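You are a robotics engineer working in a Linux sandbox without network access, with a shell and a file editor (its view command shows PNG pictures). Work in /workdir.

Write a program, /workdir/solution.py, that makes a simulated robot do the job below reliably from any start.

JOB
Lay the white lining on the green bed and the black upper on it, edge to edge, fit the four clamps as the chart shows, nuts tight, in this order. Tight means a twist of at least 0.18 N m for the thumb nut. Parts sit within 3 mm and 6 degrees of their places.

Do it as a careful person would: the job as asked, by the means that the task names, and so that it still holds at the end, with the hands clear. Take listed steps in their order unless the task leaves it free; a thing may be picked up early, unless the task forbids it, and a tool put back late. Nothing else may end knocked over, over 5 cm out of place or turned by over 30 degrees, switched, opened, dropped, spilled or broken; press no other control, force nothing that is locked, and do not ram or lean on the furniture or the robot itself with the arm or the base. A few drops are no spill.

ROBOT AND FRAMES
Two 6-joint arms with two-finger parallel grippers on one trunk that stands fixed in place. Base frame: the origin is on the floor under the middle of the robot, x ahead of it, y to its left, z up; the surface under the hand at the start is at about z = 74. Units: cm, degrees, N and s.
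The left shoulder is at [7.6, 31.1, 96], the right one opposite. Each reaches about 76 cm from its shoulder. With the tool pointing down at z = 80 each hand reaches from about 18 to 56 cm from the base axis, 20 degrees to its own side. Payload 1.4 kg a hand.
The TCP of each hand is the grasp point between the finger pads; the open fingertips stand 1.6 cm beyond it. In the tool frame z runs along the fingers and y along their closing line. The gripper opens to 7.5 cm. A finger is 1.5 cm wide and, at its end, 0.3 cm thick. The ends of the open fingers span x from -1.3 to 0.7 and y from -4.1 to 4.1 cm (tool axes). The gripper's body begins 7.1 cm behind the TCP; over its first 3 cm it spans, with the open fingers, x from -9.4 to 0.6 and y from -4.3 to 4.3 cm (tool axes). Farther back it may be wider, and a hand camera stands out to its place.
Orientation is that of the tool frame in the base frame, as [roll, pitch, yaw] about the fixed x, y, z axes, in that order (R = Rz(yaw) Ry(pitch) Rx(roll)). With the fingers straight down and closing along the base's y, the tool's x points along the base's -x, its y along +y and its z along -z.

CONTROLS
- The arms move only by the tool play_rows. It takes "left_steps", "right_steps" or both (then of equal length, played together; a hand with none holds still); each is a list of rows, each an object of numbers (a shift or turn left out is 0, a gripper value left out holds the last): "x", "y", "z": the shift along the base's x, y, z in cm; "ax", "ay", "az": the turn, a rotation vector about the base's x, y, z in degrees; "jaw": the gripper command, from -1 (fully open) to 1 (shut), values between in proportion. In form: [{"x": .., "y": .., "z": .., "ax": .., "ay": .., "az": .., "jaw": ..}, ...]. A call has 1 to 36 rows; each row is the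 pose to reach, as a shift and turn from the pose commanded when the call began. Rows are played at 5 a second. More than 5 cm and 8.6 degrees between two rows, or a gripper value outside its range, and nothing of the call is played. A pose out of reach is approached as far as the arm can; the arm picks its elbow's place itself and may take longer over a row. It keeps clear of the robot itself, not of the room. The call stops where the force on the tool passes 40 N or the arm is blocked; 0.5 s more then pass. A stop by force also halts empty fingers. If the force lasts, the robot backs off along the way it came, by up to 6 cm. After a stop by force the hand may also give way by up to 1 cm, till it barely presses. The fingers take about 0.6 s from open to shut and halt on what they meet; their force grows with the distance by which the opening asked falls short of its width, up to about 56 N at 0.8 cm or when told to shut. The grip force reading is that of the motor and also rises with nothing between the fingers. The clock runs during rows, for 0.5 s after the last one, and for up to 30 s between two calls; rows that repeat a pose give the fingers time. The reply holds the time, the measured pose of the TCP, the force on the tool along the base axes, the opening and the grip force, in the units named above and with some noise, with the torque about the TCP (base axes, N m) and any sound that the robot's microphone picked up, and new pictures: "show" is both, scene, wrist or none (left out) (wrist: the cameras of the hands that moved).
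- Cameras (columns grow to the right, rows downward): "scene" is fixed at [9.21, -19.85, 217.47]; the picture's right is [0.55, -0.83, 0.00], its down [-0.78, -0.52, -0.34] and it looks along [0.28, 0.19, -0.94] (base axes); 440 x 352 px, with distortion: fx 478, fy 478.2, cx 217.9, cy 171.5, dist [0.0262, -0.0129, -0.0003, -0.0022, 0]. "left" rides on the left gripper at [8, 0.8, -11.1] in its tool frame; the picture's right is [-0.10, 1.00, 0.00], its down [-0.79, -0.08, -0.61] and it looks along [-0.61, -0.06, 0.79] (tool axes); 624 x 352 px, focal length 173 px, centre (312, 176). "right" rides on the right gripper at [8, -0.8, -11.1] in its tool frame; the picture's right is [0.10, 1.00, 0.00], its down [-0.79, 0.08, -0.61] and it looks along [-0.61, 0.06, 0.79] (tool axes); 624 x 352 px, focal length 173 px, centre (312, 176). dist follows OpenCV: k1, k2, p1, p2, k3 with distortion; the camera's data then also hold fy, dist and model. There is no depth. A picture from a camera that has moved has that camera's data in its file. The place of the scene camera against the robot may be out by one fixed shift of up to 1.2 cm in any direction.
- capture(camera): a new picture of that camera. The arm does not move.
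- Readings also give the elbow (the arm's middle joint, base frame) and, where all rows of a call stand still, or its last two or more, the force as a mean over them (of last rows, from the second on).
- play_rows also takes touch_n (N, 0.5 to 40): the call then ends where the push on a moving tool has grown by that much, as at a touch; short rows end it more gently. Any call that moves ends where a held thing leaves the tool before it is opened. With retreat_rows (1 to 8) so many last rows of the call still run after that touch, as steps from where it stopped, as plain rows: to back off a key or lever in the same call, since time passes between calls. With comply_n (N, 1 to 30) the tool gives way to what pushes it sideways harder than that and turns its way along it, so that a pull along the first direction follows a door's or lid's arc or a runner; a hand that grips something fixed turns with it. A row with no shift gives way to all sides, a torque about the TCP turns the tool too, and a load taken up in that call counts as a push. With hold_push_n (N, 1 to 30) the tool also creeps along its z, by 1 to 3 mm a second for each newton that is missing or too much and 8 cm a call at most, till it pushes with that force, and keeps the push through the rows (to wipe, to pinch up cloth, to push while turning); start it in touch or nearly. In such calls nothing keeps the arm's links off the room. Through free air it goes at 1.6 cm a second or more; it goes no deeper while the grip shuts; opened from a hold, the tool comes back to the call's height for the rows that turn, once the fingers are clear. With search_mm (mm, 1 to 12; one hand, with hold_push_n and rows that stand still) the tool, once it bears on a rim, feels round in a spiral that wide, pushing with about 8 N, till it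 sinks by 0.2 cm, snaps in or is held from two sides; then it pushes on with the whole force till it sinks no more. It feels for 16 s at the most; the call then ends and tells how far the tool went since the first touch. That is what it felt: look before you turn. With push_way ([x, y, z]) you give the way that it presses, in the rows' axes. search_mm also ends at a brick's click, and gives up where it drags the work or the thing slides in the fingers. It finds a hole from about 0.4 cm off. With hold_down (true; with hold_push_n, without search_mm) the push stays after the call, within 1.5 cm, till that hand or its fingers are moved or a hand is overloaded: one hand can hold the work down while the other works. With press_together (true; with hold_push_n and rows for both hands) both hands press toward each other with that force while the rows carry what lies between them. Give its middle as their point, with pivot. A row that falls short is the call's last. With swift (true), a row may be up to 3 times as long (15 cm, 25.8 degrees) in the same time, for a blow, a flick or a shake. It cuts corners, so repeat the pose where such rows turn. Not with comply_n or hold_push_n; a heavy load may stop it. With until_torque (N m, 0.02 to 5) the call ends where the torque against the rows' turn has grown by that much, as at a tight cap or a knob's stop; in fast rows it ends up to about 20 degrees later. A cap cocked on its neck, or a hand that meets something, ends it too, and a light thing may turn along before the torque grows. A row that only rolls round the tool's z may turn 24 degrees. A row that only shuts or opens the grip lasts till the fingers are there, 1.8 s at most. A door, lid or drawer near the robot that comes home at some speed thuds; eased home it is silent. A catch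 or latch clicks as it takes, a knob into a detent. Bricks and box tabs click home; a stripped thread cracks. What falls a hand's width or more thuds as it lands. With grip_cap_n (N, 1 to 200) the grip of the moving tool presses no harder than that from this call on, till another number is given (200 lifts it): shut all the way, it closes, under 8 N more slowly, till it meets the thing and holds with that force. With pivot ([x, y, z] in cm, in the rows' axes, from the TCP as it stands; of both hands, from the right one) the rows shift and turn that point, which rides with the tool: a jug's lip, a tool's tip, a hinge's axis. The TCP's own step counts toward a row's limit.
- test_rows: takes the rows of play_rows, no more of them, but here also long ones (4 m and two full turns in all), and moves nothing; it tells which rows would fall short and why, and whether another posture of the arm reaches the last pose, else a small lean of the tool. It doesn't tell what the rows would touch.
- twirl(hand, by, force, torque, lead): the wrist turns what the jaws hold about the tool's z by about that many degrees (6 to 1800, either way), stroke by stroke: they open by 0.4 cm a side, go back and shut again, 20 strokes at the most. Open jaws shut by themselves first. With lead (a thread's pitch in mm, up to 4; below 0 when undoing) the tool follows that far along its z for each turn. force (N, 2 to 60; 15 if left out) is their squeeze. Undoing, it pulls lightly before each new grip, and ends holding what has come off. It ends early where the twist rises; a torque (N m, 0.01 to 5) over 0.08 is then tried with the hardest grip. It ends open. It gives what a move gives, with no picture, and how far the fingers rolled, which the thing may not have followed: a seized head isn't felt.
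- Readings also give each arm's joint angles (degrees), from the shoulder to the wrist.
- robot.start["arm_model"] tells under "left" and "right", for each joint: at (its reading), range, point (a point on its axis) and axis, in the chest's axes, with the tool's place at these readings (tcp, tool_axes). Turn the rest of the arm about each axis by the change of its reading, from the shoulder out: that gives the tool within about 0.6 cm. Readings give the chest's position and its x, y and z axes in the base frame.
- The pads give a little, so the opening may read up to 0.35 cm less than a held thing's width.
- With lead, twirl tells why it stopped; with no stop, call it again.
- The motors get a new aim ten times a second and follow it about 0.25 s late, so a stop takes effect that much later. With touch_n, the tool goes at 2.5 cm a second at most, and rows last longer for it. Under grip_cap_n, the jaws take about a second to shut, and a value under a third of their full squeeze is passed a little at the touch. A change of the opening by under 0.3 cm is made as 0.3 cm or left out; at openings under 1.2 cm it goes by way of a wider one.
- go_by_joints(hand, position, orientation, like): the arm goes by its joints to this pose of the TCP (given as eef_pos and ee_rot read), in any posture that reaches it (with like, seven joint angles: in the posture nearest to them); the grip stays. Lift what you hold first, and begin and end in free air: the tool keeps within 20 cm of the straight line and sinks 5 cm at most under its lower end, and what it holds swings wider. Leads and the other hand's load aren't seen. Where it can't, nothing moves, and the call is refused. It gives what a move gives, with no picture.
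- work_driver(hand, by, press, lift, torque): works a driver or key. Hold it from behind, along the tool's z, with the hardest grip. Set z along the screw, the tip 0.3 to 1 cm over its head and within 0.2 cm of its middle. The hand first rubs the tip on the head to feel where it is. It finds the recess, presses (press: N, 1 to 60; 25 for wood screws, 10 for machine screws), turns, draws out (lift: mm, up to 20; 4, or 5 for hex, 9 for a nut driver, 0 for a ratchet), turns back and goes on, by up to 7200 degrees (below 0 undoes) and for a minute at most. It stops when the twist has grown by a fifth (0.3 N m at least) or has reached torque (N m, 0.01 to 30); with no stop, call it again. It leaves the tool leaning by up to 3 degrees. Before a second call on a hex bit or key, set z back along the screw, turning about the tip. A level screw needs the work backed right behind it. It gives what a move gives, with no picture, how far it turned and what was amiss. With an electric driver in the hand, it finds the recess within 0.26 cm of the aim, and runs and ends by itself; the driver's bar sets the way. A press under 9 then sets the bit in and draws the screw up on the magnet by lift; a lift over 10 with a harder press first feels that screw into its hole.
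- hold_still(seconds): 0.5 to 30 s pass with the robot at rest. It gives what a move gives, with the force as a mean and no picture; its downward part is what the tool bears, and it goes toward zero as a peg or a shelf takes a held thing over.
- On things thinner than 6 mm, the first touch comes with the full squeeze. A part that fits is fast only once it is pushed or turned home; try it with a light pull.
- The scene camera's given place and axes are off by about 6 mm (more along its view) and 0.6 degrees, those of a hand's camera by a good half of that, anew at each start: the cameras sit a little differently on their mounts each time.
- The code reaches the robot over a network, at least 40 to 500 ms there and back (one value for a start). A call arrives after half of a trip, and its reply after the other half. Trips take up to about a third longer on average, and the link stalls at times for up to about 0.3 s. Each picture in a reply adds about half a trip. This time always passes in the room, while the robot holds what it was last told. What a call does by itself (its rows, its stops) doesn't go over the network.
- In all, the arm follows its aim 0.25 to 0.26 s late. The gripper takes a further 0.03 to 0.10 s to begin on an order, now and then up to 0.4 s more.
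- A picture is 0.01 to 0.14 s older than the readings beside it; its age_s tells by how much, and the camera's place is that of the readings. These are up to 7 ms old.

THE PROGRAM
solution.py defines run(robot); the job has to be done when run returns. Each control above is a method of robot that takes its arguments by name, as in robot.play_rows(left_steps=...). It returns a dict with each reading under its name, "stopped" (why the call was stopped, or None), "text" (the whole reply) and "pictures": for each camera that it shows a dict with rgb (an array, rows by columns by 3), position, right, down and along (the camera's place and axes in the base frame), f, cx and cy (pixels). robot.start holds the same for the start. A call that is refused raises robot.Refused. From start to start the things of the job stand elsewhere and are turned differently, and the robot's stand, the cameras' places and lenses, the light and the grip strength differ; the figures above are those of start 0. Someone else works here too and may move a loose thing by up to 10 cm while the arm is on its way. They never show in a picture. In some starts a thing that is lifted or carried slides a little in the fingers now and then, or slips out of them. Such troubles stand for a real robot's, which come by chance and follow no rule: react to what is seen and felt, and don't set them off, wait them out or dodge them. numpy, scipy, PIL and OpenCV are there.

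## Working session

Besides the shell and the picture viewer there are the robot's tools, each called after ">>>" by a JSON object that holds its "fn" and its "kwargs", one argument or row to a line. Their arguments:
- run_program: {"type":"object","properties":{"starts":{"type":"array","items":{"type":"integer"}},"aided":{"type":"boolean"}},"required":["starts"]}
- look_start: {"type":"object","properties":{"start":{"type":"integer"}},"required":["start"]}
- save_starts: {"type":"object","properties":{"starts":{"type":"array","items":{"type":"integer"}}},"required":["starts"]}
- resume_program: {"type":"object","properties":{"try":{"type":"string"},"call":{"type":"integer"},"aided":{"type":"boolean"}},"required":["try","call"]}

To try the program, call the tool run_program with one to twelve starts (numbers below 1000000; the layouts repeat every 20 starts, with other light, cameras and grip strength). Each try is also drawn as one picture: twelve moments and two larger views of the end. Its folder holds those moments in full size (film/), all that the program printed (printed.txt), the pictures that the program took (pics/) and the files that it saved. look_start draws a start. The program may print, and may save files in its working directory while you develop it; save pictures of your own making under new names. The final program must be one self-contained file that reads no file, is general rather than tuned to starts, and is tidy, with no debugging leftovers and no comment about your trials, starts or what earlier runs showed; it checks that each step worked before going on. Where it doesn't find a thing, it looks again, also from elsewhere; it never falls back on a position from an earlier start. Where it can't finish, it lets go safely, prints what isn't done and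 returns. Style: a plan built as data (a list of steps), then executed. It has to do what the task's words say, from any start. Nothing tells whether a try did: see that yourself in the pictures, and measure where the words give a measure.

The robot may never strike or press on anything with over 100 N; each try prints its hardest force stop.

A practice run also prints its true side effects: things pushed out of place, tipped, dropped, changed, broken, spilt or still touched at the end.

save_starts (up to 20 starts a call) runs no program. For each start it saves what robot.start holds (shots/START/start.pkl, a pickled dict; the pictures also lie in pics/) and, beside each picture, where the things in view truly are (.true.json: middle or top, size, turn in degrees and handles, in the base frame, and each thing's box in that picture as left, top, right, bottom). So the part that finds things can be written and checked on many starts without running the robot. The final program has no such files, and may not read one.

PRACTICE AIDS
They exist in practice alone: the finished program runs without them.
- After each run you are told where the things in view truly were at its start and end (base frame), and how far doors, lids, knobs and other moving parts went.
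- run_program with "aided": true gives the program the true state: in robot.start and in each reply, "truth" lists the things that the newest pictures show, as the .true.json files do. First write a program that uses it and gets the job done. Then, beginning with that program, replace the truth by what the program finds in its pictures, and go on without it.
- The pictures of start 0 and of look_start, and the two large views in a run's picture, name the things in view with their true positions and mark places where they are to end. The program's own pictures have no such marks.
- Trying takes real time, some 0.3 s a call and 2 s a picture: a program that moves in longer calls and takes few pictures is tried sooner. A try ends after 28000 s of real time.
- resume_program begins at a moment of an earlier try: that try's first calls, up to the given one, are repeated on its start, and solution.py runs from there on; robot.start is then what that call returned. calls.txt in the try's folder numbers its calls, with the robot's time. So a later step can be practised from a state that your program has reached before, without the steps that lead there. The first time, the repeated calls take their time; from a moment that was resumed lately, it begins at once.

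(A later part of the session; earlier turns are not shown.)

View /workdir/v/m.png

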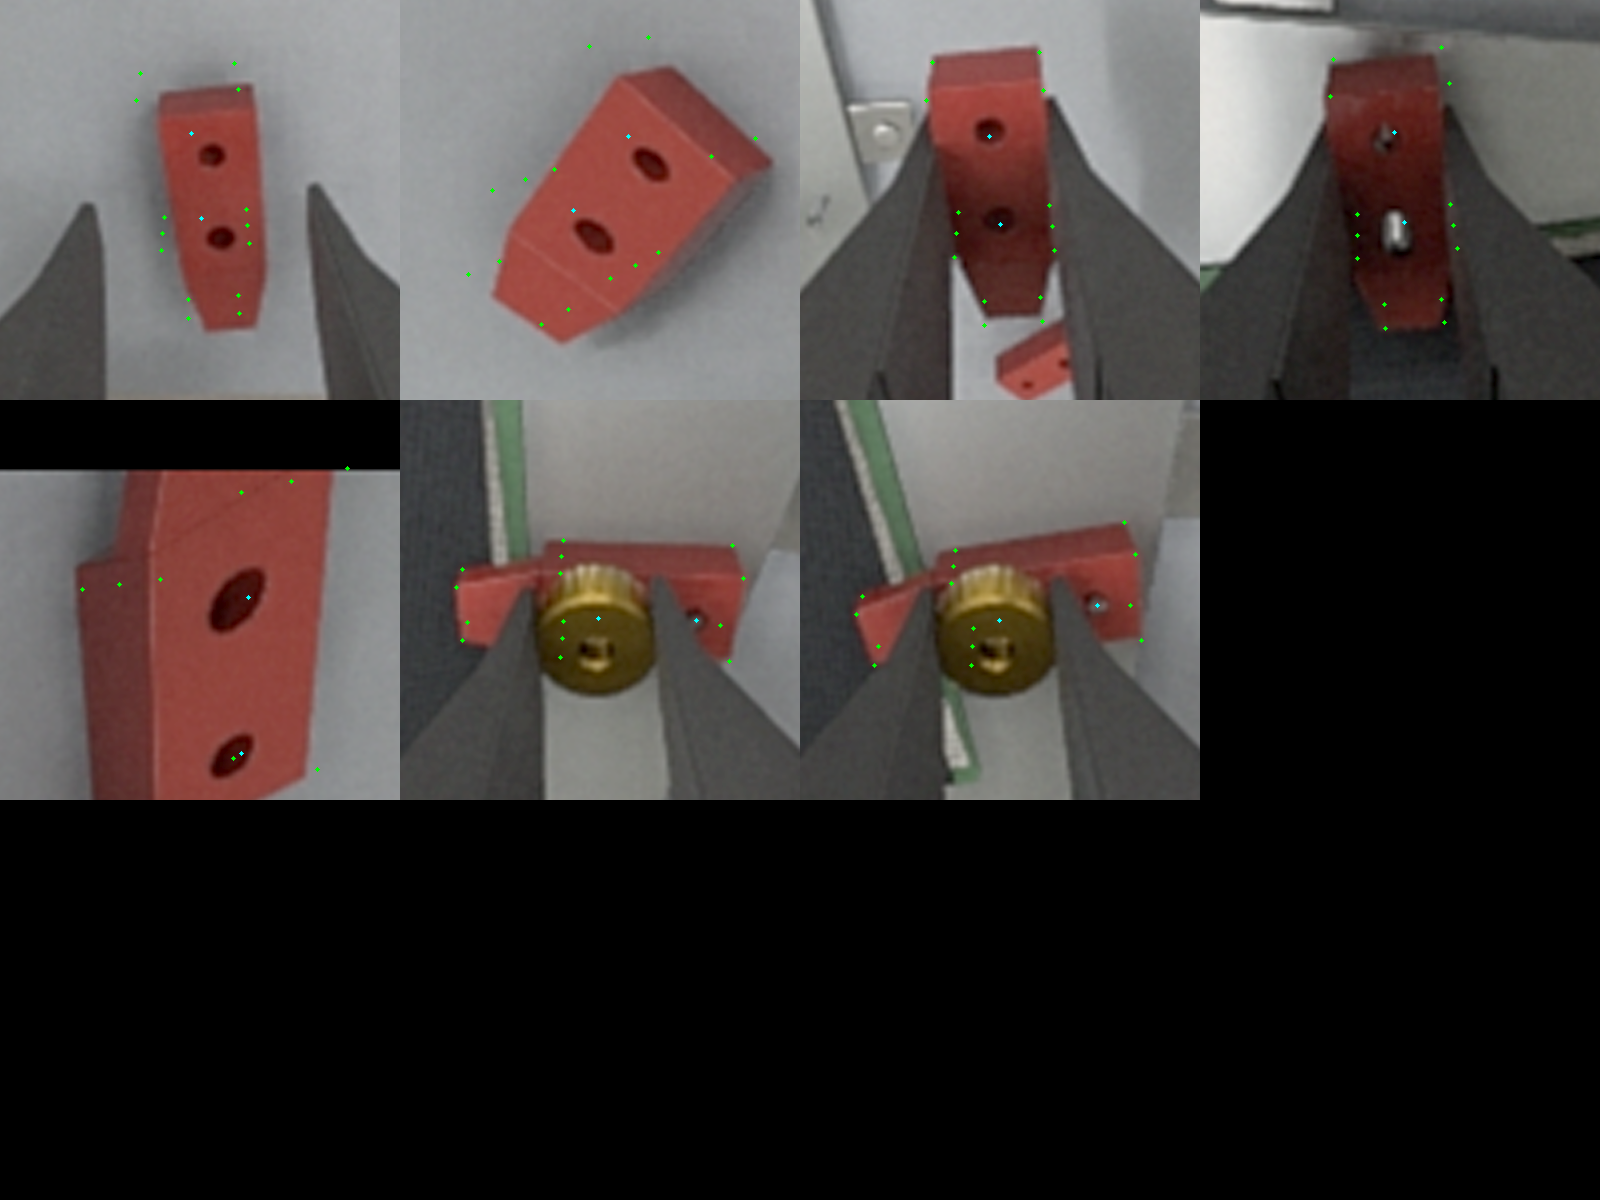

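```bash
cd /workdir && ls && ls src dev && cat src/10_geometry.py src/20_arm.py
```

```text
build.py
dev
pics
runs
shots
solution.py
src
start0
v
dev:
C49.npy
__pycache__
ba.pkl
ba.py
clampfit.py
e1.py
e10.py
e2.py
e3.py
e4.py
e5.py
e6.py
e7.py
e8.py
e9.py
e_common.py
exp_base.py
fingers.py
fingers2.py
fric.py
geo0.py
hand.py
kcal.py
kcal2.py
kin0.py
last.sh
layouts.py
lib0.py
mont.py
resume.txt
studs.py
variant.txt

src:
10_geometry.py
20_arm.py
30_vision.py
40_motion.py
"""Loads a stitching pallet: lining, upper, four finger clamps, four thumb nuts.

The arms read their own pose wrongly by degrees, so each arm is calibrated as it works, from
what its hand camera sees of the pallet and of its own fingers. Lengths are in cm and angles in
radians, except where a name says otherwise. A pose is a 4 x 4 matrix; a place is (x, y, yaw).
"""
import cv2
import numpy as np
from scipy import ndimage

DEG = np.pi / 180
UP = np.array([0.0, 0.0, 1.0])
SIDES = ("left", "right")


# ---------------------------------------------------------------- geometry

def turn(vector):
    return cv2.Rodrigues(np.asarray(vector, float))[0]


def turn_vector(rotation):
    return cv2.Rodrigues(np.ascontiguousarray(rotation))[0].ravel()


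def pose(position, rotation=np.eye(3)):
    result = np.eye(4)
    result[:3, :3] = rotation
    result[:3, 3] = position
    return result


def inverse(frame):
    return pose(-frame[:3, :3].T @ frame[:3, 3], frame[:3, :3].T)


def apply(frame, points):
    return np.asarray(points, float) @ frame[:3, :3].T + frame[:3, 3]


def nudged(frame, step):
    """The frame shifted by step[:3] and turned about its own origin by step[3:], in world axes."""
    return pose(frame[:3, 3] + step[:3], turn(step[3:]) @ frame[:3, :3])


def shifted(frame, shift):
    return pose(frame[:3, 3] + shift, frame[:3, :3])


def difference(goal, frame):
    """The step for which nudged(frame, step) is the goal."""
    return np.r_[goal[:3, 3] - frame[:3, 3], turn_vector(goal[:3, :3] @ frame[:3, :3].T)]


def flat_pose(place, z):
    return pose([place[0], place[1], z], turn([0, 0, place[2]]))


def place_of(frame):
    return np.array([frame[0, 3], frame[1, 3], np.arctan2(frame[1, 0], frame[0, 0])])


def tool_pose(position, yaw, pitch=0.0, roll=0.0):
    """Fingers down, the hand camera looking toward yaw; pitch swings the tips that way too."""
    rotation = turn([0, 0, yaw]) @ turn([0, -pitch, 0]) @ turn([roll, 0, 0])
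    return pose(position, rotation @ np.diag([-1.0, 1.0, -1.0]))


def yaw_of(tool):
    return np.arctan2(-tool[0, 1], tool[1, 1])


def wrapped(angle):
    return (angle + np.pi) % (2 * np.pi) - np.pi


def unit(vectors):
    return vectors / np.maximum(np.linalg.norm(vectors, axis=-1, keepdims=True), 1e-9)


def cross(a, b):
    return np.stack([a[..., 1] * b[..., 2] - a[..., 2] * b[..., 1],
                     a[..., 2] * b[..., 0] - a[..., 0] * b[..., 2],
                     a[..., 0] * b[..., 1] - a[..., 1] * b[..., 0]], -1)


def at_height(points, z):
    return np.column_stack([points, np.full(len(points), z)])


def mirrored(half):
    """A closed polygon, counterclockwise, from its half on the +y side given from -x on."""
    half = np.array(half, float)
    other = half * [1, -1]
    return np.vstack([other, half[::-1][half[::-1, 1] > 0]])


def along_edges(polygon, spacing, corner_gap=0.0):
    """Evenly spaced points on a closed polygon with their tangents, but none at sharp corners."""
    polygon = np.asarray(polygon, float)
    sides = np.roll(polygon, -1, 0) - polygon
    ends = np.r_[0, np.cumsum(np.linalg.norm(sides, axis=1))]
    count = max(int(ends[-1] / spacing), 4)
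    runs = (np.arange(count) + 0.5) * ends[-1] / count
    index = np.searchsorted(ends, runs) - 1
    tangents = unit(sides)
    points = polygon[index] + tangents[index] * (runs - ends[index])[:, None]
    keep = np.ones(count, bool)
    for corner in polygon[(tangents * np.roll(tangents, 1, 0)).sum(1) < 0.7]:
        keep &= np.linalg.norm(points - corner, axis=1) >= corner_gap
    return points[keep], tangents[index][keep]


def depth_inside(polygon, points):
    """Signed distance of each point from the polygon's outline, positive inside."""
    contour = np.asarray(polygon, np.float32)
    return np.array([cv2.pointPolygonTest(contour, (float(p[0]), float(p[1])), True)
                     for p in points])


# ---------------------------------------------------------------- shapes of the things

TABLE_Z = 74.0
PLATE_Z = TABLE_Z + 0.77
BED_Z = TABLE_Z + 1.1
STUD_TOP_Z = PLATE_Z + 2.3

# In the pallet's frame, x from the toe to the heel. A cloth in its place has the same frame.
PLATE = mirrored([(-12.12, 15.13), (11.77, 15.13)])
BED = mirrored([
    (-10.10, 0.00), (-10.06, 1.28), (-9.93, 2.54), (-9.62, 3.77), (-9.33, 4.33), (-9.02, 4.89),
    (-8.60, 5.37), (-8.16, 5.83), (-7.14, 6.59), (-6.02, 7.21), (-4.83, 7.69), (-3.60, 8.08),
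    (-1.75, 8.64), (0.13, 9.06), (2.64, 9.63), (5.78, 10.35), (9.54, 11.22), (10.02, 8.55),
    (10.48, 5.93), (10.71, 4.64), (10.74, 3.32)])
CLOTH = mirrored([
    (-9.87, 0.00), (-9.84, 1.25), (-9.72, 2.49), (-9.45, 3.71), (-9.19, 4.29), (-8.85, 4.82),
    (-8.44, 5.31), (-7.98, 5.74), (-6.95, 6.48), (-5.84, 7.08), (-4.66, 7.54), (-3.46, 7.91),
    (-1.66, 8.45), (0.17, 8.86), (2.61, 9.38), (5.65, 10.06), (9.31, 10.91), (9.65, 8.94),
    (10.05, 6.75), (10.36, 5.45), (10.50, 4.55), (10.45, 3.66), (10.22, 2.83), (9.86, 2.08),
    (9.37, 1.41), (8.70, 0.94), (7.95, 0.58), (7.12, 0.38), (6.24, 0.36), (4.93, 0.56),
    (3.65, 0.93), (2.37, 1.36), (1.48, 1.59), (1.00, 1.61), (0.53, 1.52), (0.11, 1.26),
    (-0.18, 0.88), (-0.36, 0.45), (-0.41, 0.00)])
# Each seat is the place of a clamp: its stud, and the way that its nose points.
SEATS = [(x, side * y, -side * yaw * DEG)
         for x, y, yaw in ((-8.75, 8.0, 52.2), (3.1, 11.3, 79.0)) for side in (1, -1)]
PIN_BEHIND_STUD = 2.2

# One finger's silhouette as its camera sees it: x and z in the tool frame, y from the pad.
FINGER = np.array([(-4.656, 0.202, -3.255), (-0.580, -0.020, 1.370), (0.565, 0.056, 1.689),
                   (0.703, 0.265, 1.543), (0.717, 0.736, -1.177), (0.735, 2.396, -5.205)])
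TIP = 1.6
FULL_GAP = 7.5


# ---------------------------------------------------------------- arms

JOINTS = [0, 1, 3, 4, 5, 6]
FRICTION_LAG = np.array([0.22, 0.92, 0.50, 0.48, 0.48, 0.38]) * DEG
LAG_SCATTER = 0.18 * DEG
SHOULDER_STIFFNESS = 5000.0
# Errors of an arm: joint zeros, place and turn of its base and of its camera, play, sag.
ZERO, BASE, MOUNT, PLAY, SAG = (slice(0, 6), slice(6, 12), slice(12, 18), slice(18, 24),
                                slice(24, 27))
ERROR_SPREAD = np.r_[np.array([2.0, 0.8, 0.8, 3.0, 3.0, 3.0]) * DEG,
                     [2.0, 2.0, 1.2], np.array([0.7, 0.7, 2.0]) * DEG,
                     [0.3] * 3, [0.35 * DEG] * 3, [0.08 * DEG] * 6, [0.3 * DEG] * 3]
USUAL_ERRORS = np.r_[np.zeros(18), np.array([-0.12, -0.04, 0, -0.03, -0.08, -0.03]) * DEG,
                     np.zeros(3)]


def read_tool(reply, side):
    roll, pitch, yaw = np.array(reply[side + "_ee_rot"]) * DEG
    rotation = turn([0, 0, yaw]) @ turn([0, pitch, 0]) @ turn([roll, 0, 0])
    return pose(reply[side + "_eef_pos"], rotation)


def nearest_rotation(columns):
    left, _, right = np.linalg.svd(np.column_stack(columns))
    return left @ right


def read_camera(picture):
    axes = nearest_rotation([picture["right"], picture["down"], picture["along"]])
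    return pose(picture["position"], axes)


class Arm:
    """One arm's kinematics, both as its motors read them and as the pictures show them to be."""

    def __init__(self, start, side):
        model = start["arm_model"][side]
        chest = pose(start["chest position"], nearest_rotation(start["chest axes"]))
        self.side = side
        self.sign = 1 if side == "left" else -1
        self.reference = np.array(model["at"])[JOINTS] * DEG
        self.limits = np.array(model["range"])[JOINTS] * DEG
        self.points = apply(chest, np.array(model["point"])[JOINTS])
        self.axes = unit(np.array(model["axis"])[JOINTS] @ chest[:3, :3].T)
        self.reference_tool = chest @ pose(model["tcp"], nearest_rotation(model["tool_axes"]))
        self.mount = inverse(read_tool(start, side)) @ read_camera(start["pictures"][side])
        self.errors = USUAL_ERRORS.copy()
        self.covariance = np.diag(ERROR_SPREAD ** 2)
        self.sightings = []
        self.finger_sightings = []
        self.lose_aim(start)

    def read(self, reply):
        self.read_pose = read_tool(reply, self.side)
        joints = np.array(reply[self.side + "_joint angles"])[JOINTS] * DEG
        self.joints = self.solve(self.read_pose, joints, self.chain)[0]
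        self.set_aim(self.aim)
        self.gap = reply[self.side + "_finger_gap"]
        self.grip = reply[self.side + "_grip_force"]
        self.force = np.array(reply.get(self.side + "_mean force")
                              or reply[self.side + "_contact_force"])
        self.moment = np.array(reply[self.side + "_moment"])

    def lose_aim(self, reply):
        """The robot has set the commanded pose itself, somewhere near the pose that is read."""
        self.aim = read_tool(reply, self.side)
        self.aim_doubt = np.full(6, (0.5 * DEG) ** 2)
        self.read(reply)

    def follow_push(self, force):
        """The robot has moved the commanded pose along the tool till it presses with this force."""
        along = self.aim[:3, 2]
        ahead = along @ (self.aim[:3, 3] - self.read_pose[:3, 3])
        give = (force + 3) * self.radius(self.aim[:3, 3]) ** 2 / SHOULDER_STIFFNESS
        self.set_aim(shifted(self.aim, along * (give - ahead)))
        self.aim_doubt = np.maximum(self.aim_doubt, (1.0 * DEG) ** 2)

    def set_aim(self, aim):
        self.aim = aim
        self.lag = self.solve(aim, self.joints, self.chain)[0] - self.joints
        self.play = np.clip(self.lag / (0.5 * self.friction(self.joints)), -1, 1)

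    def infer_aim(self, runs):
        """After these last runs through free air, the joints trail the aim by their friction."""
        gain = (np.abs(runs) > DEG) * self.aim_doubt / (self.aim_doubt + LAG_SCATTER ** 2)
        lag = self.lag + gain * (np.sign(runs) * self.friction(self.joints) - self.lag)
        self.aim_doubt = (1 - gain) * self.aim_doubt + (0.04 * DEG) ** 2
        self.set_aim(self.chain(self.joints + lag)[0])

    def margin(self, joints):
        """How far the joints are from the nearest end of their ranges."""
        return min((joints - self.limits[:, 0]).min(), (self.limits[:, 1] - joints).min())

    def chain(self, joints):
        """The tool's pose as the motors would read it, with each joint's point and axis."""
        rotation, shift = np.eye(3), np.zeros(3)
        points, axes = np.empty((6, 3)), np.empty((6, 3))
        for k, (point, axis) in enumerate(zip(self.points, self.axes)):
            points[k], axes[k] = rotation @ point + shift, rotation @ axis
            rotation = rotation @ turn(axis * (joints[k] - self.reference[k]))
            shift = points[k] - rotation @ point
        return pose(shift, rotation) @ self.reference_tool, points, axes

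    def sag_loads(self, joints):
        """About how far out the weights lie from the three pitch joints, less the usual."""
        upper = np.sin(joints[1])
        fore = np.sin(joints[1] + joints[2])
        hand = np.sin(joints[1] + joints[2] + joints[3])
        return np.array([upper + 0.7 * fore + 0.3 * hand - 1.1, fore + 0.4 * hand - 0.8, hand])

    def friction(self, joints):
        """By how much each joint trails its aim as it slides; the shoulder's load adds to it."""
        return FRICTION_LAG * [1, max(1 + self.sag_loads(joints)[0] / 1.1, 0.3), 1, 1, 1, 1]

    def true_chain(self, joints, play=np.zeros(6)):
        true_joints = joints + self.errors[ZERO] + self.errors[PLAY] * play
        true_joints[1:4] += self.errors[SAG] * self.sag_loads(joints)
        tool, points, axes = self.chain(true_joints)
        foot = pose(self.points[0])
        base = nudged(foot, self.errors[BASE]) @ inverse(foot)
        return base @ tool, apply(base, points), axes @ base[:3, :3].T

    @property
    def tool(self):
        return self.true_chain(self.joints, self.play)[0]

    @property
    def true_mount(self):
        return nudged(self.mount, self.errors[MOUNT])

    def solve(self, goal, joints, chain=None):
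        """The joint readings for a pose of the tool, and whether they reach it."""
        chain = chain or self.true_chain
        joints = joints.copy()
        scale = np.array([1, 1, 1, 20, 20, 20.0])
        for _ in range(30):
            tool, points, axes = chain(joints)
            miss = difference(goal, tool) * scale
            if np.abs(miss).max() < 2e-3:
                return joints, True
            slopes = np.hstack([cross(axes, tool[:3, 3] - points), axes]) * scale
            step = np.linalg.solve(slopes @ slopes.T + 0.05 * np.eye(6), slopes @ miss)
            joints += step * min(1.0, 0.4 / np.abs(step).max())
        return joints, False

    def bearing(self, position):
        """The direction from the shoulder to this position."""
        return np.arctan2(position[1] - self.points[0, 1], position[0] - self.points[0, 0])

    def radius(self, position):
        return np.hypot(*(position[:2] - self.points[0, :2]))

    def posture(self, tool):
        bearing = self.bearing(tool[:3, 3])
        roll = wrapped(yaw_of(tool) - bearing)
        return self.solve(tool, np.r_[-self.sign * bearing, np.array([30, 100, 50, 90]) * DEG,
                                      self.sign * roll])

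    def reaches(self, tool, spare=3 * DEG):
        joints, reached = self.posture(tool)
        return reached and self.margin(joints) > spare

    def leaned(self, tool, angle):
        """The pose with its fingers swung away from the shoulder."""
        bearing = self.bearing(tool[:3, 3])
        return nudged(tool, angle * np.array([0, 0, 0, np.sin(bearing), -np.cos(bearing), 0]))

    def eased(self, tool):
        """The pose, leaned as far as the arm needs to reach it."""
        for angle in np.arange(0, 61, 5) * DEG:
            if self.reaches(self.leaned(tool, angle)):
                return self.leaned(tool, angle)
        raise Trouble("the %s arm can't reach %s" % (self.side, tool[:3, 3].round()))

    def camera_model(self, joints, play):
        """The camera's pose, its slopes by the errors, and the scatter that they don't explain."""
        tool, points, axes = self.true_chain(joints, play)
        camera = tool @ self.true_mount
        by_joint = np.hstack([cross(axes, camera[:3, 3] - points), axes]).T
        slopes = np.zeros((6, len(self.errors)))
        slopes[:, ZERO] = by_joint
        slopes[:, BASE] = np.eye(6)
        slopes[:3, 9:12] = cross(np.eye(3), camera[:3, 3] - points[0]).T
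        slopes[:, MOUNT] = np.kron(np.eye(2), tool[:3, :3])
        slopes[:, PLAY] = by_joint * play
        slopes[:, SAG] = by_joint[:, 1:4] * self.sag_loads(joints)
        scatter = (by_joint @ by_joint.T * (0.08 * DEG) ** 2
                   + np.diag([0.02 ** 2] * 3 + [(0.04 * DEG) ** 2] * 3))
        return camera, slopes, scatter

    def expected_camera(self):
        camera, slopes, scatter = self.camera_model(self.joints, self.play)
        return camera, slopes @ self.covariance @ slopes.T + scatter

    def calibrate(self):
        """Finds the errors that best explain all sightings of the pallet and of the fingers."""
        for _ in range(4):
            normal = np.diag(ERROR_SPREAD ** -2.0)
            pull = normal @ (USUAL_ERRORS - self.errors)
            for mount, weight in self.finger_sightings:
                normal[MOUNT, MOUNT] += weight
                pull[MOUNT] += weight @ difference(mount, self.true_mount)
            for joints, play, seen, information in self.sightings:
                camera, slopes, scatter = self.camera_model(joints, play)
                weight = information @ np.linalg.inv(np.eye(6) + scatter @ information)
                miss = difference(seen, camera)
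                if len(self.sightings) > 4:
                    weight = weight / (1 + miss @ weight @ miss / 30)
                normal += slopes.T @ weight @ slopes
                pull += slopes.T @ weight @ miss
            self.covariance = np.linalg.inv(normal)
            self.errors = self.errors + self.covariance @ pull
```

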